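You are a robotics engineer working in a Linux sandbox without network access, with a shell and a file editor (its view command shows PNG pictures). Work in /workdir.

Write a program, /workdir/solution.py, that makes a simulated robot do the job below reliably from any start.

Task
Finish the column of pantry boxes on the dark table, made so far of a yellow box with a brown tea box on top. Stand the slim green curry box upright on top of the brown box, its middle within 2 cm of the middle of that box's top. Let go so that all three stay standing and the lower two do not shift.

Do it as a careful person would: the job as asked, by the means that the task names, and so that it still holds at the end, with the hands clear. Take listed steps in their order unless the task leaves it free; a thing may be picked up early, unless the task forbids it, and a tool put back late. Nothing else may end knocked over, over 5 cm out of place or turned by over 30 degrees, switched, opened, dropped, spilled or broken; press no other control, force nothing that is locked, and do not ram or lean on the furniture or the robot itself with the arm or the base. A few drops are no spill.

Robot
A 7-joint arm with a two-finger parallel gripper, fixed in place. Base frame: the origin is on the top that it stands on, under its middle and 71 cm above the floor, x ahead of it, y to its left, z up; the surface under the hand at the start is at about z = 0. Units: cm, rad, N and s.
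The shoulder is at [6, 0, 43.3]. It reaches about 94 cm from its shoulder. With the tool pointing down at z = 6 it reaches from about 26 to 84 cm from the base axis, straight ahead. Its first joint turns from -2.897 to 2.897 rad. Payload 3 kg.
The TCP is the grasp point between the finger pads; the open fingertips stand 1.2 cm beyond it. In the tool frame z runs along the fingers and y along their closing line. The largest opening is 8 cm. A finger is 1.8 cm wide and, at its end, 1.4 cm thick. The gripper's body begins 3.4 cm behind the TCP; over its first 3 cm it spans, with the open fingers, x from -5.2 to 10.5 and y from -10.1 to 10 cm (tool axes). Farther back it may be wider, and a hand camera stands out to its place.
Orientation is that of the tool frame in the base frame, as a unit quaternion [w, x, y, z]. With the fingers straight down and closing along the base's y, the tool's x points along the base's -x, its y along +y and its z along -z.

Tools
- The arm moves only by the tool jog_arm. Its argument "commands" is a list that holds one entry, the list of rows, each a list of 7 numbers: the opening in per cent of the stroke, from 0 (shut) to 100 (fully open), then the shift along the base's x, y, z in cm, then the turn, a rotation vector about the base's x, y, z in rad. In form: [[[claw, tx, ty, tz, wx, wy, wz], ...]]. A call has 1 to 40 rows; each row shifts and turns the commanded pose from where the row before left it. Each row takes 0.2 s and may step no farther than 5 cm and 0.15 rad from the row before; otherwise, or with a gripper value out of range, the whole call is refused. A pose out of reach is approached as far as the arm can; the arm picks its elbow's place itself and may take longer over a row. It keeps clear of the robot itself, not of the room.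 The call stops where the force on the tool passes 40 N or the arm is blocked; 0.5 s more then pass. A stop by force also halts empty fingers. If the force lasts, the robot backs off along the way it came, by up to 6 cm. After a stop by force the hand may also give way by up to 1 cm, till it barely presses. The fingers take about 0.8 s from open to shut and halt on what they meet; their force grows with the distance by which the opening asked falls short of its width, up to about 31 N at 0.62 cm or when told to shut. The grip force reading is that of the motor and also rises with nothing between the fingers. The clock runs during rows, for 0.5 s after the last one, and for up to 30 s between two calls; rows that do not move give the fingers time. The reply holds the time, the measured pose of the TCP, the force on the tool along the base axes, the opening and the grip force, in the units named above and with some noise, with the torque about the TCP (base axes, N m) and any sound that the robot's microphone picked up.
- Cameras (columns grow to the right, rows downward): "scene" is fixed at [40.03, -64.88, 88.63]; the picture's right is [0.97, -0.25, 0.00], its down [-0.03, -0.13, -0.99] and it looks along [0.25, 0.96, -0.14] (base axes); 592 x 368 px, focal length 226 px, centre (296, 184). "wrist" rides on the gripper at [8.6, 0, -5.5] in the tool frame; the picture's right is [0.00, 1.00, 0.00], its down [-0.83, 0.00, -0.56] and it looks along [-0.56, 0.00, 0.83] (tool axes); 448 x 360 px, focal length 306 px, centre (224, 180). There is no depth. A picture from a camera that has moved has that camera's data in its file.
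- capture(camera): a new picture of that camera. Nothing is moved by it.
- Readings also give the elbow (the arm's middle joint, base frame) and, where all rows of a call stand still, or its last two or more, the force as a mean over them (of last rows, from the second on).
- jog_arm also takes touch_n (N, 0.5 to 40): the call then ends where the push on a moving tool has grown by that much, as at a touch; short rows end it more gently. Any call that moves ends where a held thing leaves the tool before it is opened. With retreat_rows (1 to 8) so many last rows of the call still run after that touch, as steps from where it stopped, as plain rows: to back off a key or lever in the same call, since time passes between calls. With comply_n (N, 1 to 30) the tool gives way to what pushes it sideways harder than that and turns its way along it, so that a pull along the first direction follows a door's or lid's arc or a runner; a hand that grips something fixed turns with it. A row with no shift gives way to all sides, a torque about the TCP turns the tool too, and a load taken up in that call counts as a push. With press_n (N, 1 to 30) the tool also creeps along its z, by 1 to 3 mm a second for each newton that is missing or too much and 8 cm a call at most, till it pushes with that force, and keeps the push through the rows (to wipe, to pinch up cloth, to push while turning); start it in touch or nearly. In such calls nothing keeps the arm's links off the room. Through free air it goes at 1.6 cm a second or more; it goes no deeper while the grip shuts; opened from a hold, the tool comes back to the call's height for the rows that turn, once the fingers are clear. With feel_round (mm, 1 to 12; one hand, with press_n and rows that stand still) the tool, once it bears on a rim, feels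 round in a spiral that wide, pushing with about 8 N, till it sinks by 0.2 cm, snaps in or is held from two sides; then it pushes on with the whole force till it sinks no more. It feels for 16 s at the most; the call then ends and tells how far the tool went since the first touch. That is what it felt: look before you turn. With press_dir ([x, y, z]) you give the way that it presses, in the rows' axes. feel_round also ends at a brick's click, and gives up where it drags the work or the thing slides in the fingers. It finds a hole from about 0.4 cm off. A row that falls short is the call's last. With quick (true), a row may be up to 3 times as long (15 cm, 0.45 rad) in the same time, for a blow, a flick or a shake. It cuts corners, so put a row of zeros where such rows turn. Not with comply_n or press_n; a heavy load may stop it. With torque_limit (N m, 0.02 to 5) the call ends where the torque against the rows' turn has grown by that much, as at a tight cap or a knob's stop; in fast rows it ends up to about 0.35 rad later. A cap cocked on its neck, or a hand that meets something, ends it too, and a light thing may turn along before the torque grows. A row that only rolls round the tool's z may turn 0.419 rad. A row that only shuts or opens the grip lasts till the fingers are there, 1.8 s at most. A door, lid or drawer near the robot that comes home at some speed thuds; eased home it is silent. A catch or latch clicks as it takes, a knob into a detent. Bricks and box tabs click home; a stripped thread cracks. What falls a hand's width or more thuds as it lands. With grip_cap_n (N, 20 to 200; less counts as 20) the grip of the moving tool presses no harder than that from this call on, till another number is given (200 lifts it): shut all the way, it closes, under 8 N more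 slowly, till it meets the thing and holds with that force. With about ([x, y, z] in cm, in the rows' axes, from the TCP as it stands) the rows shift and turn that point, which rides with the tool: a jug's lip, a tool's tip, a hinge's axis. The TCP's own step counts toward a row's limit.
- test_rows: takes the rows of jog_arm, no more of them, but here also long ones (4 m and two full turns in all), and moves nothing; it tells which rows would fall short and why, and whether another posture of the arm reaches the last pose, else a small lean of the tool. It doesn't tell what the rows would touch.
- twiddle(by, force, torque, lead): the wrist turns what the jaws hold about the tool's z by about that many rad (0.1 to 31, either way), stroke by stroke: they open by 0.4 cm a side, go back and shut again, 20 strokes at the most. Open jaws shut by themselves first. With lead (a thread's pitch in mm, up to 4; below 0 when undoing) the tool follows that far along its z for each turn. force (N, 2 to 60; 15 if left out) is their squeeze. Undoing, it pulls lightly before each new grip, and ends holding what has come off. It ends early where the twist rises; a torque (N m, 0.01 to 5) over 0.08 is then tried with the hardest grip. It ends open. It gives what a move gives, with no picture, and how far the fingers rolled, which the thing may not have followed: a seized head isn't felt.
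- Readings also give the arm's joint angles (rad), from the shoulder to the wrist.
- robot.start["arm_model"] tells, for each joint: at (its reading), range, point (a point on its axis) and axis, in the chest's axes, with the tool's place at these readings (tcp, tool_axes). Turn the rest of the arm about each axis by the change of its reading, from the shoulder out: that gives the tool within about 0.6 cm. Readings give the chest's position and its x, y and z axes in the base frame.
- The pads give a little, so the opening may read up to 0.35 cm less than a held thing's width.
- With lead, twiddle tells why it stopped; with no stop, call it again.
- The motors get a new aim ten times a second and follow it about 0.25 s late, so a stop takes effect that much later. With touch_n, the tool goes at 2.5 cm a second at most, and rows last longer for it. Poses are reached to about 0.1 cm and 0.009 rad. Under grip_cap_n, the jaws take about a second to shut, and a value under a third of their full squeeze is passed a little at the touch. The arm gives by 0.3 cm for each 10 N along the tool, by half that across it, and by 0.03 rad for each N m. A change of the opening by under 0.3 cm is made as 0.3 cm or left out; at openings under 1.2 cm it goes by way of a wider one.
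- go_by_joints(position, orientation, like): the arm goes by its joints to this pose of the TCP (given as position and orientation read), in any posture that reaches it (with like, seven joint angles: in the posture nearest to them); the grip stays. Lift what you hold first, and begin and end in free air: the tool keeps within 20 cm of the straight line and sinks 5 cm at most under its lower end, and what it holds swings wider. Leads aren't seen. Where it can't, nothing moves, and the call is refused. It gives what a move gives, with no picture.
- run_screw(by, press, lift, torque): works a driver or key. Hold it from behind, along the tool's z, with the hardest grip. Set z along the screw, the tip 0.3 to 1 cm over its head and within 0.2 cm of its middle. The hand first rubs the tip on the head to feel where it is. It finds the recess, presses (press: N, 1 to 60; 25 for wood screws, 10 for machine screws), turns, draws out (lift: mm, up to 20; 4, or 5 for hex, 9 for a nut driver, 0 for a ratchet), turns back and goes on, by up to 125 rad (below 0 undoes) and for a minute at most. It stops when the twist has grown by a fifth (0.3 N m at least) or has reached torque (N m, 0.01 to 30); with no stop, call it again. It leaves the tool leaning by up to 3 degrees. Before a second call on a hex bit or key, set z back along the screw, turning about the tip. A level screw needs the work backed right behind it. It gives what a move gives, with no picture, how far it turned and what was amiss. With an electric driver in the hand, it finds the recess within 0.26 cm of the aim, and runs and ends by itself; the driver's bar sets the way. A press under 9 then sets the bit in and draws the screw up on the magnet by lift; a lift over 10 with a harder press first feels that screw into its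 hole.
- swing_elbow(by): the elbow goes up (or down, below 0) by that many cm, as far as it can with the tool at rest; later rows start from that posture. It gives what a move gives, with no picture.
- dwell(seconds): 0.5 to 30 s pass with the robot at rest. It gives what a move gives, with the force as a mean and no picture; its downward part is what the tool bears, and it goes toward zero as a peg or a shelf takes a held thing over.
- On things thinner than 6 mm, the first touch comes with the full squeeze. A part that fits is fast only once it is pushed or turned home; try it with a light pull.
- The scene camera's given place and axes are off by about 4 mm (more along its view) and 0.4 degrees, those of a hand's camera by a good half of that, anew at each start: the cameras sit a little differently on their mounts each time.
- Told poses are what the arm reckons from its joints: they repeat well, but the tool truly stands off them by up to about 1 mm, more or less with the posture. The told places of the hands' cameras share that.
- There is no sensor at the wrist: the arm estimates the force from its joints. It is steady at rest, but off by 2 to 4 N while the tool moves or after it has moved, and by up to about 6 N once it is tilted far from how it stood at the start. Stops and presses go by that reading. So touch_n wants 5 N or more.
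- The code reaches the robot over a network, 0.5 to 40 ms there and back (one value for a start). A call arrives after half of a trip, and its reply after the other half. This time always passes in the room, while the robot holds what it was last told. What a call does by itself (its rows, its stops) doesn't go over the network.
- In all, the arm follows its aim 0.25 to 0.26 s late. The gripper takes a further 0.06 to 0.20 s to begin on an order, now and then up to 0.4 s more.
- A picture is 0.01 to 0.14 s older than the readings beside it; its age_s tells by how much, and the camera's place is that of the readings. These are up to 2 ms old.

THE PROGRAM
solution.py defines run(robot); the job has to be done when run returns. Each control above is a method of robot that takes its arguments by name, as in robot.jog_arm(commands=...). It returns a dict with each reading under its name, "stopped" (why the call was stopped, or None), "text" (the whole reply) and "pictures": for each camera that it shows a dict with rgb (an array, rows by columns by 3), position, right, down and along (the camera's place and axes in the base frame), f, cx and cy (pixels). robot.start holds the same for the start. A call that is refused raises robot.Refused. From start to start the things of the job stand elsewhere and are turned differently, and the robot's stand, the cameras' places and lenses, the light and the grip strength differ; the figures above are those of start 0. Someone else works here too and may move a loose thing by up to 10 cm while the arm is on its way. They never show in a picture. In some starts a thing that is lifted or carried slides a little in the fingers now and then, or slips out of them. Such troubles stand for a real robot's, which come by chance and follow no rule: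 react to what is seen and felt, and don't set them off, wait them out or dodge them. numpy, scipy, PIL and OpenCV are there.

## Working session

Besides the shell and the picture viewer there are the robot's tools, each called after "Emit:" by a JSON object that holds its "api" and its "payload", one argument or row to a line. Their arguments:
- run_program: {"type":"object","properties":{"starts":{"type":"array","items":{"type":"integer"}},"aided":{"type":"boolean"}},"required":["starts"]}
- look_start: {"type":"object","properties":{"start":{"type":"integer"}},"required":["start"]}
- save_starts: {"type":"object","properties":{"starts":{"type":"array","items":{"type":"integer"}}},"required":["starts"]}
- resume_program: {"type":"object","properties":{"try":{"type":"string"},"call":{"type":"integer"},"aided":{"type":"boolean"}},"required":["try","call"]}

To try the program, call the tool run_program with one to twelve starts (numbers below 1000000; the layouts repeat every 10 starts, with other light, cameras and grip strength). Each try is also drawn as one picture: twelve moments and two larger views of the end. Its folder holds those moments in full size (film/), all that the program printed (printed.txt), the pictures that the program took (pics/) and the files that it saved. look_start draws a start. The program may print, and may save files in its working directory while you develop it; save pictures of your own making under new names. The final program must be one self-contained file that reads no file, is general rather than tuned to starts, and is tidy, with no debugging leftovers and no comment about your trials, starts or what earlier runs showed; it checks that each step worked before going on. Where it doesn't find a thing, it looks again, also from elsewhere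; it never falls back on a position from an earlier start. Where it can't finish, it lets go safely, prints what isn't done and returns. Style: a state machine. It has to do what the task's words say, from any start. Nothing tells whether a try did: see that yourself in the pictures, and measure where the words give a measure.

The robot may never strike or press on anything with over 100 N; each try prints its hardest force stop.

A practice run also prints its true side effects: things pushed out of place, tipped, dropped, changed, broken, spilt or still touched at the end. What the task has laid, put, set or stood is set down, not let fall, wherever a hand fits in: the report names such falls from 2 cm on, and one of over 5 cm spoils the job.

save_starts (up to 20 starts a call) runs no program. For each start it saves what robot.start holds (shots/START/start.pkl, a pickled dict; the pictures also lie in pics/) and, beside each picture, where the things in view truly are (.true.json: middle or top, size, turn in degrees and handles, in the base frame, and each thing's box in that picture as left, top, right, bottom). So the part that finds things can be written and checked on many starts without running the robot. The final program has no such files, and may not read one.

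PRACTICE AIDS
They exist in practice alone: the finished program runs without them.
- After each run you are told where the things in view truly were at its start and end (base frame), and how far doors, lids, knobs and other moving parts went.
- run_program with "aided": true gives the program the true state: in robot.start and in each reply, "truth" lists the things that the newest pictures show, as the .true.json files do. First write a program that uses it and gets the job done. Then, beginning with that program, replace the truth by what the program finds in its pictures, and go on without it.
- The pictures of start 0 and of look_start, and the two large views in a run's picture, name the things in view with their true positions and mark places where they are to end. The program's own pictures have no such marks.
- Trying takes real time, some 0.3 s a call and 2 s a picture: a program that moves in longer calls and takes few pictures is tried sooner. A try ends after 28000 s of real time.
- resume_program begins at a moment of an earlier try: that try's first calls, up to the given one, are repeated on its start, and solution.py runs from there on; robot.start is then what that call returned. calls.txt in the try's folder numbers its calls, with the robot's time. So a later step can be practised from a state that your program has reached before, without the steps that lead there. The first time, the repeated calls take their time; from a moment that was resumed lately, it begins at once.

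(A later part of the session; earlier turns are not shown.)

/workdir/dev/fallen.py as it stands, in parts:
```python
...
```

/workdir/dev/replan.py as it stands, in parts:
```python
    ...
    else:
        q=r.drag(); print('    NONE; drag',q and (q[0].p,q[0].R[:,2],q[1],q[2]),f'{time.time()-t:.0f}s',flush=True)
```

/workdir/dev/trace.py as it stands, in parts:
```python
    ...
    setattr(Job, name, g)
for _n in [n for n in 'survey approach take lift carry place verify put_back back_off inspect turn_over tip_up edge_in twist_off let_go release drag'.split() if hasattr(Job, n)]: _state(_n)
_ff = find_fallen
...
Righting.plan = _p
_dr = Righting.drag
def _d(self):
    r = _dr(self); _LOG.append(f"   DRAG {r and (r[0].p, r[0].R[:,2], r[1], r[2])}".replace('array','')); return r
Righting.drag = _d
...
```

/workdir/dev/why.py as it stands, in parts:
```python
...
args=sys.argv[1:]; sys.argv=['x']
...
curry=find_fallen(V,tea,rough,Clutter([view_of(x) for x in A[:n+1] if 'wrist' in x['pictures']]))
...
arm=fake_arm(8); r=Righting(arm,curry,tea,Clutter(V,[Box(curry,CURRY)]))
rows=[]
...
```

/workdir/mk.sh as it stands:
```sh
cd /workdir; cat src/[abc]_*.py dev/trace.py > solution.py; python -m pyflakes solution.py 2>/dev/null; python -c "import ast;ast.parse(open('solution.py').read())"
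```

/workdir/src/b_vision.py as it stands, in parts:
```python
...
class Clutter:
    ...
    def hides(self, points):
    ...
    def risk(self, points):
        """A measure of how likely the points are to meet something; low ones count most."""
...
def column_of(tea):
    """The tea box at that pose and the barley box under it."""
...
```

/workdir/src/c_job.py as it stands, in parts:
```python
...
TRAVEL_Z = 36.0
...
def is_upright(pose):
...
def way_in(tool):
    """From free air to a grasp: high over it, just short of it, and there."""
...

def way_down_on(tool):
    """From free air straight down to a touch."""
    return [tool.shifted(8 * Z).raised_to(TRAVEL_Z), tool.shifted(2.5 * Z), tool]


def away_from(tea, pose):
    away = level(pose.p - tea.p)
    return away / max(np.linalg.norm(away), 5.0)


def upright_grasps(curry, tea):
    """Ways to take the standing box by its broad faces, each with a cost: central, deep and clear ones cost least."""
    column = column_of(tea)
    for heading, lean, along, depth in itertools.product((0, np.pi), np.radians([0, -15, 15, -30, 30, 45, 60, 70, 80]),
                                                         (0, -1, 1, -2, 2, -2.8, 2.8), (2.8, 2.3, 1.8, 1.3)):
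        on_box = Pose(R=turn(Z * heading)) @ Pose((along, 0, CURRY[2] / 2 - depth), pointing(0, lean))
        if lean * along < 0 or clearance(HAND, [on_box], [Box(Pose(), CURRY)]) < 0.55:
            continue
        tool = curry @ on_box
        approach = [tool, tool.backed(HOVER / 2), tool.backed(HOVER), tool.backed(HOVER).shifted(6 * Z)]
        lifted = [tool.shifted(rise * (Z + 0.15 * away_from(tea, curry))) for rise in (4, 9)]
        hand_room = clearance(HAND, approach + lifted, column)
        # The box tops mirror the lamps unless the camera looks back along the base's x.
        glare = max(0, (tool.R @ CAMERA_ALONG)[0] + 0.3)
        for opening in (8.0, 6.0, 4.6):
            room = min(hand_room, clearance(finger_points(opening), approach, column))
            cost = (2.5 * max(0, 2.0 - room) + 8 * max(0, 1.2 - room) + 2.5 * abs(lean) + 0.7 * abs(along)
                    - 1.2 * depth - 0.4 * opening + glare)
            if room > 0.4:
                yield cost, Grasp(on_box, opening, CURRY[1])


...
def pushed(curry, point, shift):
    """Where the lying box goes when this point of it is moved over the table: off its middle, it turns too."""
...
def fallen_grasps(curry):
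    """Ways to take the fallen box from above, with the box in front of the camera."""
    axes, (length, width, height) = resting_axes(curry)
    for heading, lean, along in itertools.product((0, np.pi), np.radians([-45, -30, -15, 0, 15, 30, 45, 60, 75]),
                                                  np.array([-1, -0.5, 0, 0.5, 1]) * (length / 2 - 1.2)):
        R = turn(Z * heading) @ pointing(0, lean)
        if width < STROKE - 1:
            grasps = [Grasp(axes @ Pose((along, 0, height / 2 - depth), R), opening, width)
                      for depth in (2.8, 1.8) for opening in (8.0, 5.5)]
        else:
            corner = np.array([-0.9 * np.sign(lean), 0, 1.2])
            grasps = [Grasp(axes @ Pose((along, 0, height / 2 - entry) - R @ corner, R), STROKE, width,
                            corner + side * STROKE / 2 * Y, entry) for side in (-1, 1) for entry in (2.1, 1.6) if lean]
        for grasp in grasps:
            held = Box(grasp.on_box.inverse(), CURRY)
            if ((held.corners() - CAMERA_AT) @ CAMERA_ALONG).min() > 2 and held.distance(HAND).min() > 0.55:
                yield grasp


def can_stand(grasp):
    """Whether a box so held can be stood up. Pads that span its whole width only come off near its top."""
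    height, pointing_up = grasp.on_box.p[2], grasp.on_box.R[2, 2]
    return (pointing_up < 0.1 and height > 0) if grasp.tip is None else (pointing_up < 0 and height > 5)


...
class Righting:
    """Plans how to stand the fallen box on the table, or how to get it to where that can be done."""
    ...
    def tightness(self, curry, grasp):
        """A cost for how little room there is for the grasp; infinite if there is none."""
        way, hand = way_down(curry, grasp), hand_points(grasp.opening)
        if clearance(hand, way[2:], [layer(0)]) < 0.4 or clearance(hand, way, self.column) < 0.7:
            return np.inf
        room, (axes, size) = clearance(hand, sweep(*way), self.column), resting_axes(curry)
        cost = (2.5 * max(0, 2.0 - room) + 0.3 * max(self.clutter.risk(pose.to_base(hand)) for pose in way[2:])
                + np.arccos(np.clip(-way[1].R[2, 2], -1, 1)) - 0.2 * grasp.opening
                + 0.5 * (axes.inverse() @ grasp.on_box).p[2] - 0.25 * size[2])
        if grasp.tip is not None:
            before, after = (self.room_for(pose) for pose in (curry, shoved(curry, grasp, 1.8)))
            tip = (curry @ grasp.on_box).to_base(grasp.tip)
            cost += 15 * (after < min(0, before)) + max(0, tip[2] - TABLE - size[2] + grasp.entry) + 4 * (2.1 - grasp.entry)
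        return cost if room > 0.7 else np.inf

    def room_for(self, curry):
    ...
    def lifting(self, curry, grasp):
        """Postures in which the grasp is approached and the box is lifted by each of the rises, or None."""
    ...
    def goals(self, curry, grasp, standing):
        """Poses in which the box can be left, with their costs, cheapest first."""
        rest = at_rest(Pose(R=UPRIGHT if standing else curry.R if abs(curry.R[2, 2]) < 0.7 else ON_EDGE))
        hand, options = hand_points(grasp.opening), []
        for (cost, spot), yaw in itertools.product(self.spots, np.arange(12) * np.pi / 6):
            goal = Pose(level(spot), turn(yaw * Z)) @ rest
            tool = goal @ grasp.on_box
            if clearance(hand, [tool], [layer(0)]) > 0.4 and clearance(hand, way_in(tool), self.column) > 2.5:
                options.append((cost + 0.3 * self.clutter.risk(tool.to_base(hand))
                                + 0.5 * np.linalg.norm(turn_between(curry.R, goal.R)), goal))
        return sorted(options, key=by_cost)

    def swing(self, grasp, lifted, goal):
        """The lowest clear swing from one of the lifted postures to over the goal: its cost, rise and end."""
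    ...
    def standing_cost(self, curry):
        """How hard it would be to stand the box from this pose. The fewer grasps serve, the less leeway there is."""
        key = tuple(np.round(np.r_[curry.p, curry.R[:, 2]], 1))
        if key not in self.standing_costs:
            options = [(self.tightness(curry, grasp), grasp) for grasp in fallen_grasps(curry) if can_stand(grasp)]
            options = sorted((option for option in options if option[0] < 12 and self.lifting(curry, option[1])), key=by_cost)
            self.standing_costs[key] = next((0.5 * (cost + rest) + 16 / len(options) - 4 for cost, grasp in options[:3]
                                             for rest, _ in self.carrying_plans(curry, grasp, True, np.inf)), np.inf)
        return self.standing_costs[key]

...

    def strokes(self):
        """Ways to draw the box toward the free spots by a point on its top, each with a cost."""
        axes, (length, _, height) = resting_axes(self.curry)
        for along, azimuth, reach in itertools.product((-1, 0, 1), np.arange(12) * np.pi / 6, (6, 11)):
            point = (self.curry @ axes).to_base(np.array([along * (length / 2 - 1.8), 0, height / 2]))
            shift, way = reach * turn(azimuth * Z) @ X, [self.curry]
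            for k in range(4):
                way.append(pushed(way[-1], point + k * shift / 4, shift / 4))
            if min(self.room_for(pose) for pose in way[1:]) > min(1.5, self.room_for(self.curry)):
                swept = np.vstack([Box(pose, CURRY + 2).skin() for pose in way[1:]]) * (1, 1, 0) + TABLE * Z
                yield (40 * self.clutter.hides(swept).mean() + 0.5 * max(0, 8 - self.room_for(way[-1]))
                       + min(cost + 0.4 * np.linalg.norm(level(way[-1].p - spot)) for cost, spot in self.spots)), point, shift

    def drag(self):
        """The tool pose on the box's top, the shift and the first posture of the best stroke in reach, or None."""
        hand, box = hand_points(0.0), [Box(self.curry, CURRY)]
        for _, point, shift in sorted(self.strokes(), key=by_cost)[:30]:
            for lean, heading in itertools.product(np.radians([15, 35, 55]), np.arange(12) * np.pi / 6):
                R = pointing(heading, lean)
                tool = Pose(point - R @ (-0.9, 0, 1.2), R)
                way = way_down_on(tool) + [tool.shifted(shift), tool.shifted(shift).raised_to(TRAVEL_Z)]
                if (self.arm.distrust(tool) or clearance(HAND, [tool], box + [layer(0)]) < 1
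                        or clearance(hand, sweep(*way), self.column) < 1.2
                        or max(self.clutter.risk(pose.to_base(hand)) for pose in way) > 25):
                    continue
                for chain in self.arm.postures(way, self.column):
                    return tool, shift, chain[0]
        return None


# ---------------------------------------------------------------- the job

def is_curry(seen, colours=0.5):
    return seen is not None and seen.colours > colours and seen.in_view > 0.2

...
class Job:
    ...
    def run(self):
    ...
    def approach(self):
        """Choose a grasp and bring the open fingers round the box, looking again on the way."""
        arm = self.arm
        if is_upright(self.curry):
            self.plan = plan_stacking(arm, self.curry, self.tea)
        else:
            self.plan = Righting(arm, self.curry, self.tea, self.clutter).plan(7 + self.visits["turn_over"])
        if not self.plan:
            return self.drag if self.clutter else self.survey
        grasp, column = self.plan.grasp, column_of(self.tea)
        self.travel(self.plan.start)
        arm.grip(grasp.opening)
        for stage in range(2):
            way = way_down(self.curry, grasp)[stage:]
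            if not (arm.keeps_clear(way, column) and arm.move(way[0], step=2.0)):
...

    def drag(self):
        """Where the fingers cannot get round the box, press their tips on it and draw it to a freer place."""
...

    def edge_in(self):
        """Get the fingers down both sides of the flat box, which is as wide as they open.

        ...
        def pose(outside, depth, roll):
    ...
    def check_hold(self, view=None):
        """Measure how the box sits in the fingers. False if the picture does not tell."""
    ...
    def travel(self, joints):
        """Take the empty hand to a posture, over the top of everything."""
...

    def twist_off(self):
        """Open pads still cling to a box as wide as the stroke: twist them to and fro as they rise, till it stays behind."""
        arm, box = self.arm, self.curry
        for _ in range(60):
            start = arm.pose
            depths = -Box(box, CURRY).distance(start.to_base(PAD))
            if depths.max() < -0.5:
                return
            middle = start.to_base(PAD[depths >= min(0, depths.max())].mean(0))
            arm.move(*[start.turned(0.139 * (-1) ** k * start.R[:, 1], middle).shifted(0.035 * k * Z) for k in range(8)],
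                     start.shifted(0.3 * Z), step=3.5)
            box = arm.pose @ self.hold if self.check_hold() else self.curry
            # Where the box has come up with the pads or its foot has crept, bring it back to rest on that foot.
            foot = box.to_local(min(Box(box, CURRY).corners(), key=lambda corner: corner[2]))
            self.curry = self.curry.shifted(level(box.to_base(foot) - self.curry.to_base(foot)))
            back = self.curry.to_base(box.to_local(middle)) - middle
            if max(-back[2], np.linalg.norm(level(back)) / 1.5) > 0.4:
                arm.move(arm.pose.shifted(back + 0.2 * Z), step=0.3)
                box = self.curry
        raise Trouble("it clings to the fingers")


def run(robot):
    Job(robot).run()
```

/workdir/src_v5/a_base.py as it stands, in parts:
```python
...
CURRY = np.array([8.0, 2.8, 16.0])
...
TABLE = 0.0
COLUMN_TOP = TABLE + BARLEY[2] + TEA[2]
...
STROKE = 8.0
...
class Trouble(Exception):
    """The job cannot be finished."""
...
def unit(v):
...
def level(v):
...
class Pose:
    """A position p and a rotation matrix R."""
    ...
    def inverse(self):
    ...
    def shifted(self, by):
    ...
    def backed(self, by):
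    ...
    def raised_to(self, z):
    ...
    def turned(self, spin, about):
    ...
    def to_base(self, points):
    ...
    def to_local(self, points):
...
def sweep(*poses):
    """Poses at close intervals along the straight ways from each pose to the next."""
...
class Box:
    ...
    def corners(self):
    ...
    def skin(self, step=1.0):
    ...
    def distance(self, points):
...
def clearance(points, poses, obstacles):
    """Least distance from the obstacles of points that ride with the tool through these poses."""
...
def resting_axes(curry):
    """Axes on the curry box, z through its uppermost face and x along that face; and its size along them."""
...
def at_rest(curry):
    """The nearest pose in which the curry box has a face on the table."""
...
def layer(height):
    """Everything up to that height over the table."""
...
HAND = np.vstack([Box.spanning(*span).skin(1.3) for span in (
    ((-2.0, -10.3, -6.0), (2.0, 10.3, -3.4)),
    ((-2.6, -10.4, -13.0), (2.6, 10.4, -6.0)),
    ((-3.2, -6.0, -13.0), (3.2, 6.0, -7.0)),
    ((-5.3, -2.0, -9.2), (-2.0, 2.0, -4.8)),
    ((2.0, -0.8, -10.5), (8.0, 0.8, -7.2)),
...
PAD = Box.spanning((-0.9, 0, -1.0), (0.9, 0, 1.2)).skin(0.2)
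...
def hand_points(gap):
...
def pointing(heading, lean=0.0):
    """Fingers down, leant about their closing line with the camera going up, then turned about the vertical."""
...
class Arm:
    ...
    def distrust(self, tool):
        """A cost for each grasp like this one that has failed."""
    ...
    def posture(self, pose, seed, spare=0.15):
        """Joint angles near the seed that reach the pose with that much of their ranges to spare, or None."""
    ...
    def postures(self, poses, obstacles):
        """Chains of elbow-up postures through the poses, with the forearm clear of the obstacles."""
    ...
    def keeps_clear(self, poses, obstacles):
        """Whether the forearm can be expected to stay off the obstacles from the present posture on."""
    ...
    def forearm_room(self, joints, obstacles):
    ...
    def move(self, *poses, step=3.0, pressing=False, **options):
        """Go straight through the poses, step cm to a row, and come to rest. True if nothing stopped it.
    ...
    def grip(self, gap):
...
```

View /tmp/m.png

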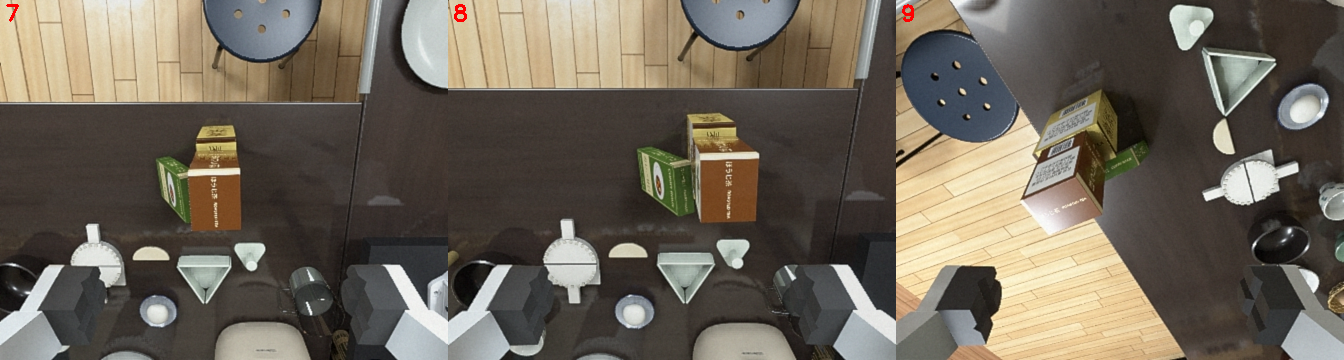

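```bash
cd /workdir && python - <<'EOF'
s=open('src/c_job.py').read()
s=s.replace("for depth in (2.8, 1.8) for opening in (8.0, 5.5)]","for depth in (1.8, 2.8, 4.5, 6.5) for opening in (8.0, 5.5)]")
open('src/c_job.py','w').write(s)
EOF
python dev/why.py 071_start153 12; python dev/replan.py 071_start153 066_start36 066_start124 | cut -c1-200
```

```text
[25.56 57.42  7.85] [ 0.04 -0.42  0.9 ] [29.95 49.83 21.  ]
inf stand1 p[-2.8  0.   1.5] z[ 0.84  0.29 -0.46] cam0.8 o5.5 eNone table4.8 col0.2 sweep0.2 risk3.9 IK True
inf stand1 p[-2.8  0.   1.5] z[ 0.95  0.2  -0.24] cam0.9 o5.5 eNone table3.9 col0.1 sweep0.1 risk5.1 IK True
inf stand1 p[-2.8  0.   3.5] z[ 0.95  0.2  -0.24] cam0.9 o5.5 eNone table5.7 col-0.3 sweep-0.3 risk4.9 IK True
inf stand1 p[-2.8  0.   1.5] z[ 0.95  0.2  -0.24] cam0.9 o8.0 eNone table3.9 col-0.3 sweep-0.3 risk6.2 IK True
inf stand1 p[-2.8  0.   6.2] z[ 0.46  0.41 -0.79] cam-0.4 o5.5 eNone table10.4 col-0.3 sweep-0.3 risk3.1 IK False
inf stand1 p[-2.8  0.   5.2] z[ 0.95  0.2  -0.24] cam0.9 o5.5 eNone table7.3 col-0.3 sweep-0.3 risk4.7 IK True
inf stand1 p[-2.8  0.   3.5] z[ 0.95  0.2  -0.24] cam0.9 o8.0 eNone table5.7 col-0.3 sweep-0.3 risk6.0 IK True
inf stand1 p[-2.8  0.   6.2] z[ 0.95  0.2  -0.24] cam0.9 o5.5 eNone table8.2 col-0.3 sweep-0.3 risk4.7 IK True
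inf stand1 p[-2.8  0.   3.5] z[ 0.84  0.29 -0.46] cam0.8 o5.5 eNone table6.6 col-0.4 sweep-0.4 risk3.6 IK True
inf stand1 p[-2.8  0.   6.2] z[ 0.46  0.41 -0.79] cam-0.4 o8.0 eNone table9.8 col-0.4 sweep-0.4 risk4.0 IK False
inf stand1 p[-2.8  0.   1.5] z[ 0.84  0.29 -0.46] cam0.8 o8.0 eNone table4.8 col-0.4 sweep-0.4 risk4.8 IK True
inf stand1 p[-2.8  0.   5.2] z[ 0.95  0.2  -0.24] cam0.9 o8.0 eNone table7.3 col-0.4 sweep-0.4 risk5.9 IK True
071_start153 [25.6, 57.3, 7.8] 25 err [-0.04  0.12  0.05] top [ 0.04 -0.42  0.9 ] front [-0.08  0.9   0.43]
    NONE; drag None 10s
066_start36 [23.9, 57.0, 8.0] 20 err [-0.2   0.15  0.01] top [-0.   -0.35  0.94] front [0.02 0.94 0.35]
    STAND [24. 66.  8.] grasp [-2.8  0.   1.5] [ 0.87 -0.   -0.5 ] cam 0.9 rise 24.0 [ 1.7   0.19 -0.04  2.19 -1.27  1.15 -0.45] [ 1.64  0.55 -0.08  1.7  -1.11  1.23 -0.97] 3s
066_start124 [21.4, 56.3, 7.9] 23 err [-0.02 -0.03  0.06] top [ 0.07 -0.38  0.92] front [-0.14  0.91  0.39]
    STAND [26. 66.  8.] grasp [-2.8  0.   5.2] [ 0.71 -0.   -0.71] cam 0.7 rise 24.0 [ 1.51 -0.05  0.    2.45 -1.34  0.7  -0.54] [ 1.53  0.45 -0.05  1.69 -0.88  1.11 -1.2 ] 3s
```

```bash
cd /workdir && python - <<'EOF'
s=open('src/c_job.py').read()
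s=s.replace("for depth in (1.8, 2.8, 4.5, 6.5) for opening in (8.0, 5.5)]","for depth in (1.8, 2.8, 5.5, 8.0) for opening in (8.0, 5.5, 4.2)]")
s=s.replace("+ 0.5 * (axes.inverse() @ grasp.on_box).p[2] - 0.25 * size[2])","+ 0.5 * max(-3, (axes.inverse() @ grasp.on_box).p[2] - size[2] / 2))")
s=s.replace("return (pointing_up < 0.1 and height > 0) if","return (pointing_up < 0.1 and height > -0.1) if")
s=s.replace("0.3 * max(self.clutter.risk(pose.to_base(hand)) for pose in way[2:])","0.7 * max(self.clutter.risk(pose.to_base(hand)) for pose in way[2:])")
s=s.replace("cost + 0.3 * self.clutter.risk(tool.to_base(hand))","cost + 0.7 * self.clutter.risk(tool.to_base(hand))")
s=s.replace("+ 2.5 * abs(lean) + 0.7 * abs(along)","+ max(2.5 * lean, -6 * lean) + 0.7 * abs(along)")
open('src/c_job.py','w').write(s)
EOF
python dev/why.py 071_start153 5; python dev/replan.py 071_start153 066_start36 066_start124 | cut -c1-200;  python dev/why.py 071_start148:1 40 | grep stand1 | head -12;  python dev/why.py 071_start151:1 400 | grep stand1 | head -20
```

```text
[25.56 57.42  7.85] [ 0.04 -0.42  0.9 ] [29.95 49.83 21.  ]
4.9 stand1 p[-2.8  0.   0. ] z[ 0.95  0.2  -0.24] cam0.9 o4.2 eNone table2.5 col1.3 sweep1.3 risk5.9 IK True
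inf stand1 p[-2.8  0.   0. ] z[ 0.95  0.2  -0.24] cam0.9 o5.5 eNone table2.5 col0.7 sweep0.7 risk6.0 IK True
inf stand1 p[-2.8  0.   2.5] z[ 0.84  0.29 -0.46] cam0.8 o4.2 eNone table5.7 col0.4 sweep0.4 risk3.3 IK True
inf stand1 p[-2.8  0.   2.5] z[ 0.95  0.2  -0.24] cam0.9 o4.2 eNone table4.8 col0.2 sweep0.2 risk4.8 IK True
inf stand1 p[-2.8  0.   2.5] z[ 0.84  0.29 -0.46] cam0.8 o5.5 eNone table5.7 col-0.2 sweep-0.2 risk3.4 IK True
071_start153 [25.6, 57.3, 7.8] 25 err [-0.04  0.12  0.05] top [ 0.04 -0.42  0.9 ] front [-0.08  0.9   0.43]
    STAND [28. 66.  8.] grasp [-2.8  0.   0. ] [ 0.97 -0.   -0.26] cam 1.0 rise 24.0 [ 1.73  0.26 -0.05  2.19 -1.47  1.32 -0.26] [ 1.64  0.66 -0.11  1.67 -1.34  1.34 -0.84] 1s
066_start36 [23.9, 57.0, 8.0] 20 err [-0.2   0.15  0.01] top [-0.   -0.35  0.94] front [0.02 0.94 0.35]
    STAND [24. 66.  8.] grasp [-2.8  0.   5.2] [ 0.71 -0.   -0.71] cam 0.7 rise 24.0 [ 1.56  0.05 -0.03  2.31 -1.18  0.86 -0.58] [ 1.56  0.45 -0.05  1.7  -0.87  1.13 -1.18] 5s
066_start124 [21.4, 56.3, 7.9] 23 err [-0.02 -0.03  0.06] top [ 0.07 -0.38  0.92] front [-0.14  0.91  0.39]
    STAND [26. 66.  8.] grasp [-2.8  0.   5.2] [ 0.71 -0.   -0.71] cam 0.7 rise 24.0 [ 1.51 -0.05  0.    2.45 -1.34  0.7  -0.54] [ 1.53  0.45 -0.05  1.69 -0.88  1.11 -1.2 ] 2s
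5.9 stand1 p[ 0.   -0.69  6.24] z[ 0.25 -0.06 -0.97] cam0.3 o8.0 e2.1 table0.7 col12.4 sweep12.4 risk10.8 IK True
6.6 stand1 p[ 0.   -0.69  6.24] z[ 0.25 -0.06 -0.97] cam0.3 o8.0 e2.1 table0.7 col12.9 sweep12.9 risk11.8 IK True
7.8 stand1 p[ 0.   -1.19  6.24] z[ 0.25 -0.06 -0.97] cam0.3 o8.0 e1.6 table1.2 col12.9 sweep12.9 risk10.3 IK True
7.9 stand1 p[ 0.   -1.19  6.24] z[ 0.25 -0.06 -0.97] cam0.3 o8.0 e1.6 table1.2 col12.4 sweep12.4 risk10.5 IK True
10.2 stand1 p[-0.   -0.69  6.24] z[ 0.25 -0.06 -0.97] cam-0.3 o8.0 e2.1 table0.7 col12.9 sweep12.9 risk17.1 IK True
10.3 stand1 p[-0.   -0.69  6.24] z[ 0.25 -0.06 -0.97] cam-0.3 o8.0 e2.1 table0.7 col12.4 sweep12.4 risk17.1 IK True
11.0 stand1 p[-0.   -1.19  6.24] z[ 0.25 -0.06 -0.97] cam-0.3 o8.0 e1.6 table1.2 col12.9 sweep12.9 risk14.9 IK True
11.5 stand1 p[-0.   -1.19  6.24] z[ 0.25 -0.06 -0.97] cam-0.3 o8.0 e1.6 table1.2 col12.4 sweep12.4 risk15.6 IK True
16.8 stand1 p[ 0.   -0.79  6.62] z[ 0.49 -0.11 -0.87] cam0.5 o8.0 e2.1 table0.7 col14.3 sweep14.3 risk25.9 IK False
16.8 stand1 p[ 0.   -1.29  6.62] z[ 0.49 -0.11 -0.87] cam0.5 o8.0 e1.6 table1.2 col14.3 sweep14.3 risk22.7 IK False
17.8 stand1 p[ 0.   -1.29  6.62] z[ 0.49 -0.11 -0.87] cam0.5 o8.0 e1.6 table1.2 col13.7 sweep13.7 risk24.3 IK False
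18.0 stand1 p[ 0.   -0.79  6.62] z[ 0.49 -0.11 -0.87] cam0.5 o8.0 e2.1 table0.7 col13.7 sweep13.7 risk27.7 IK False
25.6 stand1 p[-0.   -1.29  6.62] z[ 0.49 -0.11 -0.87] cam-0.5 o8.0 e1.6 table1.2 col14.3 sweep14.3 risk35.4 IK False
26.8 stand1 p[-0.   -1.29  6.62] z[ 0.49 -0.11 -0.87] cam-0.5 o8.0 e1.6 table1.2 col13.7 sweep13.7 risk37.0 IK False
27.1 stand1 p[-0.   -0.79  6.62] z[ 0.49 -0.11 -0.87] cam-0.5 o8.0 e2.1 table0.7 col14.3 sweep14.3 risk40.7 IK False
28.9 stand1 p[-0.   -0.79  6.62] z[ 0.49 -0.11 -0.87] cam-0.5 o8.0 e2.1 table0.7 col13.7 sweep13.7 risk43.2 IK False
31.8 stand1 p[ 0.   -1.28  7.01] z[ 0.69 -0.16 -0.71] cam0.7 o8.0 e1.6 table1.2 col15.6 sweep15.6 risk43.9 IK False
34.3 stand1 p[ 0.   -1.28  7.01] z[ 0.69 -0.16 -0.71] cam0.7 o8.0 e1.6 table1.2 col15.0 sweep15.0 risk47.4 IK False
35.3 stand1 p[ 0.   -0.78  7.01] z[ 0.69 -0.16 -0.71] cam0.7 o8.0 e2.1 table0.7 col15.6 sweep15.6 risk52.0 IK False
38.1 stand1 p[ 0.   -0.78  7.01] z[ 0.69 -0.16 -0.71] cam0.7 o8.0 e2.1 table0.7 col15.0 sweep15.0 risk56.1 IK False
```

```bash
cd /workdir && cat > dev/why2.py <<'EOF'
exec(open('/workdir/dev/why.py').read().split("rows=[]")[0])
print([(round(c,1),s) for c,s in r.spots])
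rows=sorted([(r.tightness(curry,g),g) for g in fallen_grasps(curry) if can_stand(g)],key=by_cost)
for t,g in rows[:int(args[1])]:
    ch=r.lifting(curry,g); print(round(t,1),g.on_box.p,(curry@g.on_box).R[:,2],ch and ch[0],ch and ch[2])
    if not ch: continue
    for c,goal in r.goals(curry,g,True)[:8]:
        print('     ',round(c,1),goal.p,goal.R[:,1],[(round(a,1),b,e) for a,b,e in r.swing(g,ch[1:],goal)])
EOF
python dev/why2.py 071_start151:1 3;  python dev/why2.py 071_start150:1 1; python dev/replan.py 071_start151:1 071_start150:1 071_start148:1 | cut -c1-200
```

```text
[21.89 70.66  1.4 ] [-0.97  0.23  0.  ] [30.2  50.02 21.  ]
[(np.float64(0.0), array([22., 64.,  0.])), (np.float64(0.3), array([16., 58.,  0.])), (np.float64(0.4), array([28., 66.,  0.])), (np.float64(1.1), array([24., 70.,  0.])), (np.float64(1.6), array([16., 64.,  0.])), (np.float64(1.9), array([28., 74.,  0.])), (np.float64(2.1), array([10., 60.,  0.]))]
5.9 [ 0.   -0.69  6.24] [ 0.25 -0.06 -0.97] [ 1.53  0.67 -0.01  1.27 -0.26  1.25 -1.31] [ 1.5   0.89 -0.02  1.36 -0.3   0.95 -1.24]
      1.0 [22. 64.  8.] [-0.5  -0.87  0.  ] []
      1.5 [28. 66.  8.] [-0. -1.  0.] []
      1.6 [22. 64.  8.] [-0. -1.  0.] []
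      1.7 [16. 58.  8.] [-0.5  -0.87  0.  ] []
      1.8 [28. 66.  8.] [ 0.5  -0.87  0.  ] []
      2.2 [24. 70.  8.] [-0. -1.  0.] []
      2.4 [22. 64.  8.] [-0.87 -0.5   0.  ] []
      2.5 [28. 66.  8.] [ 1. -0.  0.] []
6.6 [ 0.   -0.69  6.24] [ 0.25 -0.06 -0.97] [ 1.53  0.67 -0.01  1.27 -0.26  1.25 -1.31] [ 1.5   0.89 -0.02  1.36 -0.3   0.95 -1.24]
      1.0 [22. 64.  8.] [-0.5  -0.87  0.  ] []
      1.5 [28. 66.  8.] [-0. -1.  0.] []
      1.6 [22. 64.  8.] [-0. -1.  0.] []
      1.7 [16. 58.  8.] [-0.5  -0.87  0.  ] []
      1.8 [28. 66.  8.] [ 0.5  -0.87  0.  ] []
      2.2 [24. 70.  8.] [-0. -1.  0.] []
      2.4 [22. 64.  8.] [-0.87 -0.5   0.  ] []
      2.5 [28. 66.  8.] [ 1. -0.  0.] []
7.8 [ 0.   -1.19  6.24] [ 0.25 -0.06 -0.97] [ 1.53  0.67 -0.01  1.27 -0.26  1.25 -1.31] [ 1.5   0.88 -0.02  1.36 -0.3   0.95 -1.24]
      1.0 [22. 64.  8.] [-0.5  -0.87  0.  ] []
      1.5 [28. 66.  8.] [-0. -1.  0.] []
      1.5 [16. 58.  8.] [-0.5  -0.87  0.  ] []
      1.5 [22. 64.  8.] [-0. -1.  0.] []
      1.9 [28. 66.  8.] [ 0.5  -0.87  0.  ] []
      2.2 [24. 70.  8.] [-0. -1.  0.] []
      2.5 [22. 64.  8.] [-0.87 -0.5   0.  ] []
      2.7 [24. 70.  8.] [-0.5  -0.87  0.  ] []
[16.02 70.61  1.4 ] [-0.96  0.28  0.  ] [24.77 49.74 21.  ]
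[(np.float64(0.0), array([16., 64.,  0.])), (np.float64(0.3), array([22., 66.,  0.])), (np.float64(0.6), array([12., 60.,  0.])), (np.float64(1.1), array([18., 70.,  0.])), (np.float64(1.9), array([22., 74.,  0.])), (np.float64(2.0), array([10., 66.,  0.])), (np.float64(2.5), array([16., 76.,  0.]))]
7.0 [ 0.   -0.69  6.24] [ 0.25 -0.07 -0.97] [ 1.61  0.7  -0.01  1.22 -0.25  1.31 -1.19] [ 1.58  0.9  -0.02  1.34 -0.28  0.99 -1.12]
      1.0 [16. 64.  8.] [-0.5  -0.87  0.  ] []
      1.5 [22. 66.  8.] [-0. -1.  0.] []
      1.7 [16. 64.  8.] [-0. -1.  0.] []
      1.9 [22. 66.  8.] [ 0.5  -0.87  0.  ] []
      2.0 [12. 60.  8.] [-0.5  -0.87  0.  ] []
      2.2 [18. 70.  8.] [-0. -1.  0.] []
      2.3 [16. 64.  8.] [-0.87 -0.5   0.  ] []
      2.6 [18. 70.  8.] [-0.5  -0.87  0.  ] []
071_start151:1 [21.8, 70.4, 1.4] 90 err [0.09 0.26 0.  ] top [-0.97  0.23  0.  ] front [-0.  0. -1.]
    lay167 [22.  64.   1.4] grasp [ 0.   -0.69 -0.56] [ 0.    0.97 -0.26] cam -1.0 rise 9.0 [ 1.43  0.64 -0.02  1.34 -0.27  1.2  -1.39] [ 1.39  0.83 -0.04  1.7  -0.39  0.65 -1.23] 6s
071_start150:1 [15.9, 70.6, 1.4] 90 err [0.12 0.01 0.  ] top [-0.96  0.28  0.  ] front [-0. -0. -1.]
    lay164 [22.  66.   1.4] grasp [ 0.   -0.69 -0.56] [ 0.    0.97 -0.26] cam -1.0 rise 16.0 [ 1.51  0.62 -0.01  1.35 -0.26  1.24 -1.26] [ 1.99  0.92 -0.73  1.64  0.41  0.82 -1.68] 10s
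071_start148:1 [22.2, 64.2, 1.4] 90 err [ 0.12 -0.09  0.  ] top [-0.08 -1.   -0.  ] front [ 0. -0.  1.]
    lay-155 [22.  64.   1.4] grasp [-0.    0.69 -2.84] [-0.   -0.97  0.26] cam 1.0 rise 9.0 [ 1.34  0.77  0.01  1.07 -0.04  1.56 -0.14] [1.23 0.95 0.03 1.44 0.2  0.95 0.67] 25s
```

```bash
cd /workdir && cat > dev/why3.py <<'EOF'
exec(open('/workdir/dev/why.py').read().split("rows=[]")[0])
rows=sorted([(r.tightness(curry,g),g) for g in fallen_grasps(curry) if can_stand(g)],key=by_cost)
t,g=rows[int(args[1])]; ch=r.lifting(curry,g); print(t,ch)
load=np.vstack([HAND, Box(g.on_box.inverse(), CURRY).skin(2.0)])
for c,goal in r.goals(curry,g,True)[:40]:
    tool=goal@g.on_box
    a=[x[0] for x in arm.postures([tool],r.column)]
    poses=[tool.shifted(rise * Z) for rise in r.RISES[::-1]] + way_in(tool)[::-1]
    b=list(arm.postures(poses,r.column))
    print(round(c,1),goal.p,tool.R[:,2],'cam',tool.R[2,0].round(1),len(a),a[:1],len(b),[(round(a,1),b) for a,b,e in r.swing(g,ch[1:],goal)])
EOF
python dev/why3.py 071_start151:1 0 | cut -c1-170
```

```text
[21.89 70.66  1.4 ] [-0.97  0.23  0.  ] [30.2  50.02 21.  ]
5.864987399284593 [array([ 1.53,  0.67, -0.01,  1.27, -0.26,  1.25, -1.31]), array([ 1.5 ,  1.03, -0.03,  1.3 , -0.31,  0.87, -1.22]), array([ 1.5 ,  0.89, -0.02,  1.36, 
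1.0 [22. 64.  8.] [-0.48 -0.84 -0.26] cam -1.0 0 [] 0 []
1.5 [28. 66.  8.] [-0.   -0.97 -0.26] cam -1.0 0 [] 0 []
1.6 [22. 64.  8.] [-0.   -0.97 -0.26] cam -1.0 0 [] 0 []
1.7 [16. 58.  8.] [-0.48 -0.84 -0.26] cam -1.0 0 [] 0 []
1.8 [28. 66.  8.] [ 0.48 -0.84 -0.26] cam -1.0 0 [] 0 []
2.2 [24. 70.  8.] [-0.   -0.97 -0.26] cam -1.0 0 [] 0 []
2.4 [22. 64.  8.] [-0.84 -0.48 -0.26] cam -1.0 0 [] 0 []
2.5 [28. 66.  8.] [ 0.97 -0.   -0.26] cam -1.0 0 [] 0 []
2.6 [24. 70.  8.] [-0.48 -0.84 -0.26] cam -1.0 0 [] 0 []
2.8 [28. 66.  8.] [ 0.84 -0.48 -0.26] cam -1.0 0 [] 0 []
2.8 [22. 64.  8.] [ 0.48 -0.84 -0.26] cam -1.0 0 [] 0 []
3.0 [16. 64.  8.] [-0.84 -0.48 -0.26] cam -1.0 0 [] 0 []
3.3 [28. 74.  8.] [ 0.48 -0.84 -0.26] cam -1.0 0 [] 0 []
3.4 [24. 70.  8.] [ 0.48 -0.84 -0.26] cam -1.0 0 [] 0 []
3.5 [28. 74.  8.] [-0.   -0.97 -0.26] cam -1.0 0 [] 0 []
3.6 [16. 64.  8.] [-0.48 -0.84 -0.26] cam -1.0 0 [] 0 []
3.7 [28. 74.  8.] [ 0.84  0.48 -0.26] cam -1.0 0 [] 0 []
3.9 [24. 70.  8.] [ 0.84  0.48 -0.26] cam -1.0 0 [] 0 []
3.9 [16. 58.  8.] [-0.   -0.97 -0.26] cam -1.0 0 [] 0 []
4.0 [10. 60.  8.] [-0.84 -0.48 -0.26] cam -1.0 3 [array([ 1.18,  1.36,  0.11,  0.83,  0.69,  2.01, -2.48])] 0 []
4.2 [28. 66.  8.] [-0.48 -0.84 -0.26] cam -1.0 0 [] 0 []
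4.2 [24. 70.  8.] [-0.84 -0.48 -0.26] cam -1.0 0 [] 0 []
4.3 [28. 74.  8.] [ 0.84 -0.48 -0.26] cam -1.0 0 [] 0 []
4.5 [28. 74.  8.] [ 0.97 -0.   -0.26] cam -1.0 0 [] 0 []
4.9 [10. 60.  8.] [-0.48 -0.84 -0.26] cam -1.0 0 [] 0 []
4.9 [16. 64.  8.] [-0.   -0.97 -0.26] cam -1.0 0 [] 0 []
5.4 [22. 64.  8.] [ 0.84 -0.48 -0.26] cam -1.0 0 [] 0 []
5.4 [22. 64.  8.] [ 0.97 -0.   -0.26] cam -1.0 0 [] 0 []
5.5 [24. 70.  8.] [ 0.97 -0.   -0.26] cam -1.0 0 [] 0 []
5.7 [24. 70.  8.] [ 0.84 -0.48 -0.26] cam -1.0 0 [] 0 []
5.7 [24. 70.  8.] [-0.97  0.   -0.26] cam -1.0 0 [] 0 []
6.2 [16. 58.  8.] [ 0.48 -0.84 -0.26] cam -1.0 0 [] 0 []
6.3 [28. 74.  8.] [-0.48 -0.84 -0.26] cam -1.0 0 [] 0 []
6.5 [16. 64.  8.] [ 0.48  0.84 -0.26] cam -1.0 2 [array([ 1.58,  0.72, -0.06,  2.09, -2.58,  1.  , -3.29])] 0 []
8.0 [16. 58.  8.] [ 0.84 -0.48 -0.26] cam -1.0 0 [] 0 []
8.2 [16. 64.  8.] [ 0.84  0.48 -0.26] cam -1.0 0 [] 0 []
8.4 [16. 64.  8.] [ 0.84 -0.48 -0.26] cam -1.0 0 [] 0 []
8.6 [28. 66.  8.] [-0.84 -0.48 -0.26] cam -1.0 0 [] 0 []
8.9 [16. 64.  8.] [ 0.97 -0.   -0.26] cam -1.0 0 [] 0 []
9.2 [10. 60.  8.] [ 0.84 -0.48 -0.26] cam -1.0 0 [] 0 []
```

```bash
cd /workdir && cat > /tmp/w.py <<'EOF'
import sys; sys.argv=['x','071_start151:1','0']
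exec(open('/workdir/dev/why.py').read().split("rows=[]")[0])
print(arm.limits.T)
rows=sorted([(r.tightness(curry,g),g) for g in fallen_grasps(curry) if can_stand(g)],key=by_cost)
t,g=rows[0]; rng=np.random.default_rng(0)
for c,goal in r.goals(curry,g,True)[:60]:
    tool=goal@g.on_box; S=[]
    if np.linalg.norm(tool.backed(21).p-arm.points[0])>80: continue
    for k in range(30):
        seed=np.r_[rng.uniform(0.6,2.2),0.6,rng.uniform(-1,1),1.7,rng.uniform(arm.limits[4:,0],arm.limits[4:,1])]
        j=arm.posture(tool,seed)
        if j is not None: S.append((arm.forearm_room(j,r.column),j))
    S.sort(key=lambda s:-s[0]); print(round(c,1),goal.p,tool.R[:,2],len(S),[(round(a,1),j) for a,j in S[:2]])
EOF
python /tmp/w.py | sed 's/np.float64//g; s/array//g' | cut -c1-190
```

```text
[21.89 70.66  1.4 ] [-0.97  0.23  0.  ] [30.2  50.02 21.  ]
[[-2.86 -1.73 -2.86  0.1  -2.86 -0.58 -3.65]
 [ 2.86  1.73  2.86  3.04  2.86  3.12  2.08]]
2.5 [28. 66.  8.] [ 0.97 -0.   -0.26] 0 []
3.7 [28. 74.  8.] [ 0.84  0.48 -0.26] 0 []
3.9 [24. 70.  8.] [ 0.84  0.48 -0.26] 0 []
4.0 [10. 60.  8.] [-0.84 -0.48 -0.26] 20 [((6.9), ([ 1.6 ,  1.58, -0.99,  0.77,  1.7 ,  2.38, -2.61])), ((6.9), ([ 1.49,  1.46, -0.61,  0.78,  1.32,  2.24, -2.6 ]))]
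4.5 [28. 74.  8.] [ 0.97 -0.   -0.26] 0 []
5.4 [22. 64.  8.] [ 0.84 -0.48 -0.26] 0 []
5.4 [22. 64.  8.] [ 0.97 -0.   -0.26] 0 []
5.5 [24. 70.  8.] [ 0.97 -0.   -0.26] 0 []
6.2 [16. 58.  8.] [ 0.48 -0.84 -0.26] 0 []
6.5 [16. 64.  8.] [ 0.48  0.84 -0.26] 7 [((7.0), ([ 1.39,  0.72,  0.13,  2.1 , -2.62,  1.06, -3.38])), ((7.0), ([ 1.39,  0.72,  0.13,  2.1 , -2.63,  1.06, -3.38]))]
8.0 [16. 58.  8.] [ 0.84 -0.48 -0.26] 0 []
8.2 [16. 64.  8.] [ 0.84  0.48 -0.26] 0 []
8.4 [16. 64.  8.] [ 0.84 -0.48 -0.26] 0 []
8.9 [16. 64.  8.] [ 0.97 -0.   -0.26] 0 []
9.2 [10. 60.  8.] [ 0.84 -0.48 -0.26] 0 []
9.6 [16. 58.  8.] [ 0.97 -0.   -0.26] 0 []
10.5 [16. 58.  8.] [ 0.84  0.48 -0.26] 12 [((12.4), ([ 1.51,  0.72,  0.17,  2.12, -1.96,  1.28, -3.48])), ((12.4), ([ 1.43,  0.74,  0.25,  2.12, -1.99,  1.33, -3.49]))]
11.9 [10. 60.  8.] [ 0.    0.97 -0.26] 0 []
12.8 [28. 74.  8.] [-0.84  0.48 -0.26] 18 [((3.5), ([ 1.18,  1.39, -0.33,  0.86,  1.66,  1.55, -2.22])), ((3.5), ([ 1.1 ,  1.37, -0.16,  0.86,  1.5 ,  1.49, -2.22]))]
13.3 [10. 60.  8.] [ 0.97 -0.   -0.26] 0 []
16.5 [10. 60.  8.] [ 0.48  0.84 -0.26] 9 [((12.6), ([ 1.58,  0.66,  0.08,  2.23, -2.49,  1.14, -3.34])), ((12.6), ([ 1.53,  0.67,  0.12,  2.24, -2.5 ,  1.15, -3.35]))]
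19.1 [10. 60.  8.] [ 0.84  0.48 -0.26] 2 [((3.2), ([ 2.13,  0.81, -0.37,  2.01, -1.6 ,  1.  , -3.49])), ((0.2), ([ 2.42,  0.93, -0.67,  2.02, -1.42,  0.79, -3.5 ]))]
```

```bash
cd /workdir && python - <<'EOF'
s=open('src/c_job.py').read()
old=s[s.index("    def twist_off(self):"):s.index('def run(robot)')]
new='''    def twist_off(self):
        """Open pads still cling to a box as wide as the stroke: twist them to and fro as they rise, till it stays behind."""
        arm, box, origin = self.arm, self.curry, self.arm.pose
        standing = is_upright(at_rest(box))
        # A lying box creeps the way the fingers point, so the hand draws back from it as it rises.
        rise = 0.3 * (Z if standing else Z - unit(level(origin.R[:, 2])))
        for _ in range(30):
            start = arm.pose
            depths = -Box(box, CURRY).distance(start.to_base(PAD))
            if depths.max() < -0.5 or start.p[2] > origin.p[2] + 5:
                return
            middle = start.to_base(PAD[depths >= min(0, depths.max())].mean(0))
            twists = [start.turned(0.139 * (-1) ** k * start.R[:, 1], middle).shifted(rise * k / 8) for k in range(8)]
            if not arm.move(*twists, start.shifted(rise), step=3.5):
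                arm.move(start.shifted(2 * rise), step=0.5)
            box = arm.pose @ self.hold if self.check_hold() else self.curry
            # If the box has come up with the pads, or its foot has crept from under it, bring it back to rest.
            foot = box.to_local(min(Box(box, CURRY).corners(), key=lambda corner: corner[2]))
            rest = self.curry.shifted(level(box.to_base(foot) - self.curry.to_base(foot)))
            back = np.clip(rest.to_base(box.to_local(middle)) - middle, -1, (1, 1, 0))
            if not standing or np.linalg.norm(level(start.p - origin.p)) > 4:
                back *= Z
            if np.linalg.norm(back * (1, 1, 1.5)) > 0.6:
                arm.move(arm.pose.shifted(back + 0.2 * Z), step=0.3, touch_n=15)
                box = rest
        raise Trouble("it clings to the fingers")


'''
s=s.replace(old,new)
s=s.replace("+ 16 / len(options) - 4","+ 32 / len(options) - 4")
open('src/c_job.py','w').write(s)
EOF
grep -n "drag" -A16 runs/071_start130/trace.txt | sed -n 1,16p | cut -c1-200; grep -n "jog_arm" runs/071_start130/calls.txt | awk '$0 ~ /press_n/' | cut -c1-600
```

```text
139:drag t=245.3 tcp=[20.6  45.27 49.01] gap=8.0 j=[ 1.31 -0.24  0.05  2.2  -0.3   1.23 -1.39]
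140-   DRAG (([13.15, 47.83,  4.23]), ([ 0.71, -0.41, -0.57]), ([ 0., 11.,  0.]), ([ 1.71,  0.24, -0.  ,  2.03, -0.7 ,  1.58, -0.65]))
141-    jog [13.12 47.8  36.04] y[-49.92 -86.65   0.1 ] F=[-0.7, -1.0, -2.1] M=[0.23, -0.23, 0.25] g=0.0
142-    jog [13.14 47.86  6.78] y[-49.72 -86.76   0.06] F=[-0.2, -0.1, -2.1] M=[-0.04, -0.18, 0.14] g=0.0
143-    jog [13.16 47.89  4.25] y[-50.6  -86.25   0.24] F=[-1.5, -0.8, -1.4] M=[0.1, -0.32, 0.35] g=0.0
144-   STOP [13.16 47.89  4.25] F=[-1.5, -0.8, -1.4] stopped in row 21: the force on the tool changed by as much as was asked; the commanded pose now lies on the row's line, as far along as the tool g
145-    jog [13.16 59.    4.23] y[-50.6  -86.25   0.12] F=[-0.7, -2.9, 6.4] M=[-0.1, -0.46, 0.27] g=0.0
146-    jog [13.22 58.92  5.95] y[-50.53 -86.3    0.07] F=[-0.2, -1.0, -2.6] M=[0.06, -0.31, 0.12] g=0.0
147-    jog [13.18 58.92 35.99] y[-50.41 -86.36  -0.08] F=[-0.7, 1.1, -1.9] M=[-0.05, -0.27, 0.18] g=0.0
148-    jog [13.17 58.92 35.99] y[-50.41 -86.36  -0.08] F=[-0.6, 1.1, -2.0] M=[-0.06, -0.26, 0.17] g=8.0
149-survey t=287.6 tcp=[13.17 58.92 35.99] gap=8.0 j=[ 1.64  0.56  0.07  1.55 -0.74  1.71 -0.74]
150-  pic 39 scene ['[13.6, 50.2, 1.4] yaw168.0 tilt90']
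151-   find_curry [13.46 49.08  1.4 ] rot[90. -9. -9.] c0.87 e0.77 v0.93
152-  pic 40 wrist ['[13.6, 50.2, 1.4] yaw168.0 tilt90']
153-   find_column [25.58 49.9  21.  ] rot[0. 0. 2.] c0.74 e0.75 v1.00
154-   find_curry [13.75 50.68  1.4 ] rot[90. -9. -9.] c0.91 e0.61 v0.48
```

```bash
cd /workdir && python - <<'EOF'
s=open('src/c_job.py').read()
old=s[s.index("    def strokes(self):"):s.index('# ---------------------------------------------------------------- the job')]
new='''    def strokes(self):
        """Ways to push the box toward the free spots: a cost, a point low on one of its sides, and the shift."""
        axes, size = resting_axes(self.curry)
        frame = self.curry @ axes
        for (x, y), reach in itertools.product([(-1, 0), (1, 0), *itertools.product((-0.7, 0, 0.7), (-1, 1))], (4, 8, 12)):
            point = frame.to_base(size / 2 * (x, y, -1)) + 0.9 * Z
            shift, way = -reach * unit(level(frame.R @ (y * Y if y else x * X))), [self.curry]
            for k in range(4):
                way.append(pushed(way[-1], point + k * shift / 4, shift / 4))
            if min(self.room_for(pose) for pose in way[1:]) > min(1.5, self.room_for(self.curry) - 0.3):
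                swept = np.vstack([Box(pose, CURRY + 2).skin() for pose in way[1:]]) * (1, 1, 0) + TABLE * Z
                yield (40 * self.clutter.hides(swept).mean() + 0.5 * max(0, 8 - self.room_for(way[-1]))
                       + min(cost + 0.4 * np.linalg.norm(level(way[-1].p - spot)) for cost, spot in self.spots)), point, shift

    def push(self):
        """The tool's way and its first posture for the best stroke in reach, or None."""
        hand, box, options = hand_points(0.0), [Box(self.curry, CURRY)], []
        for (cost, point, shift), lean, heading in itertools.product(self.strokes(), np.radians([0, 25, 50]), np.arange(12) * np.pi / 6):
            R = pointing(heading, lean)
            start = Pose(point - 3 * unit(shift) - R @ (-0.9, 0, 1.2), R)
            end = start.shifted(shift + 2 * unit(shift))
            way = [start.raised_to(TRAVEL_Z), start.shifted(4 * Z), start, end, end.shifted(-unit(shift))]
            if (clearance(hand, way[1:3], box) > 0.6 and clearance(HAND, [start.shifted(3 * unit(shift))], box + [layer(0)]) > 0.5
                    and clearance(hand, way[2:], self.column) > 1.2):
                risk = max(self.clutter.risk(pose.to_base(hand)) for pose in way[2:])
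                options.append((cost + 0.7 * risk + lean + 3 * self.arm.distrust(start), way + [way[-1].raised_to(TRAVEL_Z)]))
        for cost, way in sorted(options, key=by_cost):
            if cost < 40 and clearance(hand, sweep(*way), self.column) > 1.2:
                for chain in self.arm.postures(way, self.column):
                    return way, chain[0]
        return None


'''
s=s.replace(old,new)
old=s[s.index("    def drag(self):\n        \"\"\"Where the"):s.index('    def edge_in')]
new='''    def push(self):
        """Where the fingers cannot get round the fallen box, push it to a freer place with their tips."""
        arm = self.arm
        stroke = self.curry.p[2] < COLUMN_TOP and Righting(arm, self.curry, self.tea, self.clutter).push()
        if not stroke:
            raise Trouble("the hand cannot get at it")
        way, posture = stroke
        arm.failed.append(way[2])
        self.travel(posture)
        arm.grip(0)
        if arm.keeps_clear(way, column_of(self.tea)) and arm.move(*way[:2], step=1.5, touch_n=15):
            arm.move(*way[2:-1], step=0.3, touch_n=7)
        arm.move(arm.pose.shifted(4 * Z), arm.pose.raised_to(TRAVEL_Z), step=1.5)
        arm.grip(STROKE)
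        return self.survey

'''
s=s.replace(old,new)
s=s.replace("return self.drag if","return self.push if")
old=s[s.index("def way_down_on"):s.index('def away_from')]
s=s.replace(old,'')
open('src/c_job.py','w').write(s)
t=open('dev/trace.py').read()
t=t.replace("release drag'","release push'").replace("Righting.drag","Righting.push").replace("{r and (r[0].p, r[0].R[:,2], r[1], r[2])}","{r and (r[0][2].p, r[0][3].p, r[0][2].R[:,2], r[1])}").replace("DRAG","PUSH").replace("'drag'","'push'")
open('dev/trace.py','w').write(t)
t=open('dev/replan.py').read()
t=t.replace("q=r.drag(); print('    NONE; drag',q and (q[0].p,q[0].R[:,2],q[1],q[2])","q=r.push(); print('    NONE; push',q and (q[0][2].p,q[0][3].p,q[0][2].R[:,2],q[1])")
open('dev/replan.py','w').write(t)
EOF
python dev/replan.py 071_start130:1 066_start122 071_start130 071_start144 | sed 's/array//g' | cut -c1-200; python dev/why.py 066_start122 30 | grep True | head
```

```text
071_start130:1 [13.6, 47.7, 1.4] 90 err [-0.05 -0.1   0.  ] top [-0.22 -0.98  0.  ] front [-0.  0.  1.]
    NONE; push (([11.5 , 36.86,  2.37]), ([12.79, 42.72,  2.37]), ([ 0.42, -0.  , -0.91]), ([ 1.52, -0.43,  0.07,  2.73, -0.52,  0.91, -1.22])) 5s
066_start122 [29.0, 86.8, 1.4] 90 err [-0.07 -0.77  0.  ] top [-0.05  1.   -0.  ] front [ 0. -0. -1.]
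    NONE; push None 18s
071_start130 [15.2, 51.6, 1.4] 90 err [ 0.01 -0.05  0.  ] top [-0.32 -0.95  0.  ] front [ 0. -0.  1.]
    lay-18 [20.  34.   1.4] grasp [-0.    0.79 -6.62] [-0.   -0.87  0.5 ] cam 0.9 rise 35.0 [1.34 0.64 0.02 1.29 0.05 1.74 0.1 ] [ 1.51 -0.37  0.06  2.63 -0.53  1.12 -0.96] 22s
071_start144 [4.7, 70.8, 3.1] 93 err [ 0.47  0.1  -1.7 ] top [-0.99 -0.14  0.  ] front [-0. -0. -1.]
    lay-172 [18.  68.   1.4] grasp [ 0.   -0.69 -6.24] [0.   0.97 0.26] cam 1.0 rise 9.0 [1.39 0.68 0.03 1.26 0.24 1.29 1.2 ] [1.24 1.02 0.04 1.3  0.25 0.95 0.96] 7s
```

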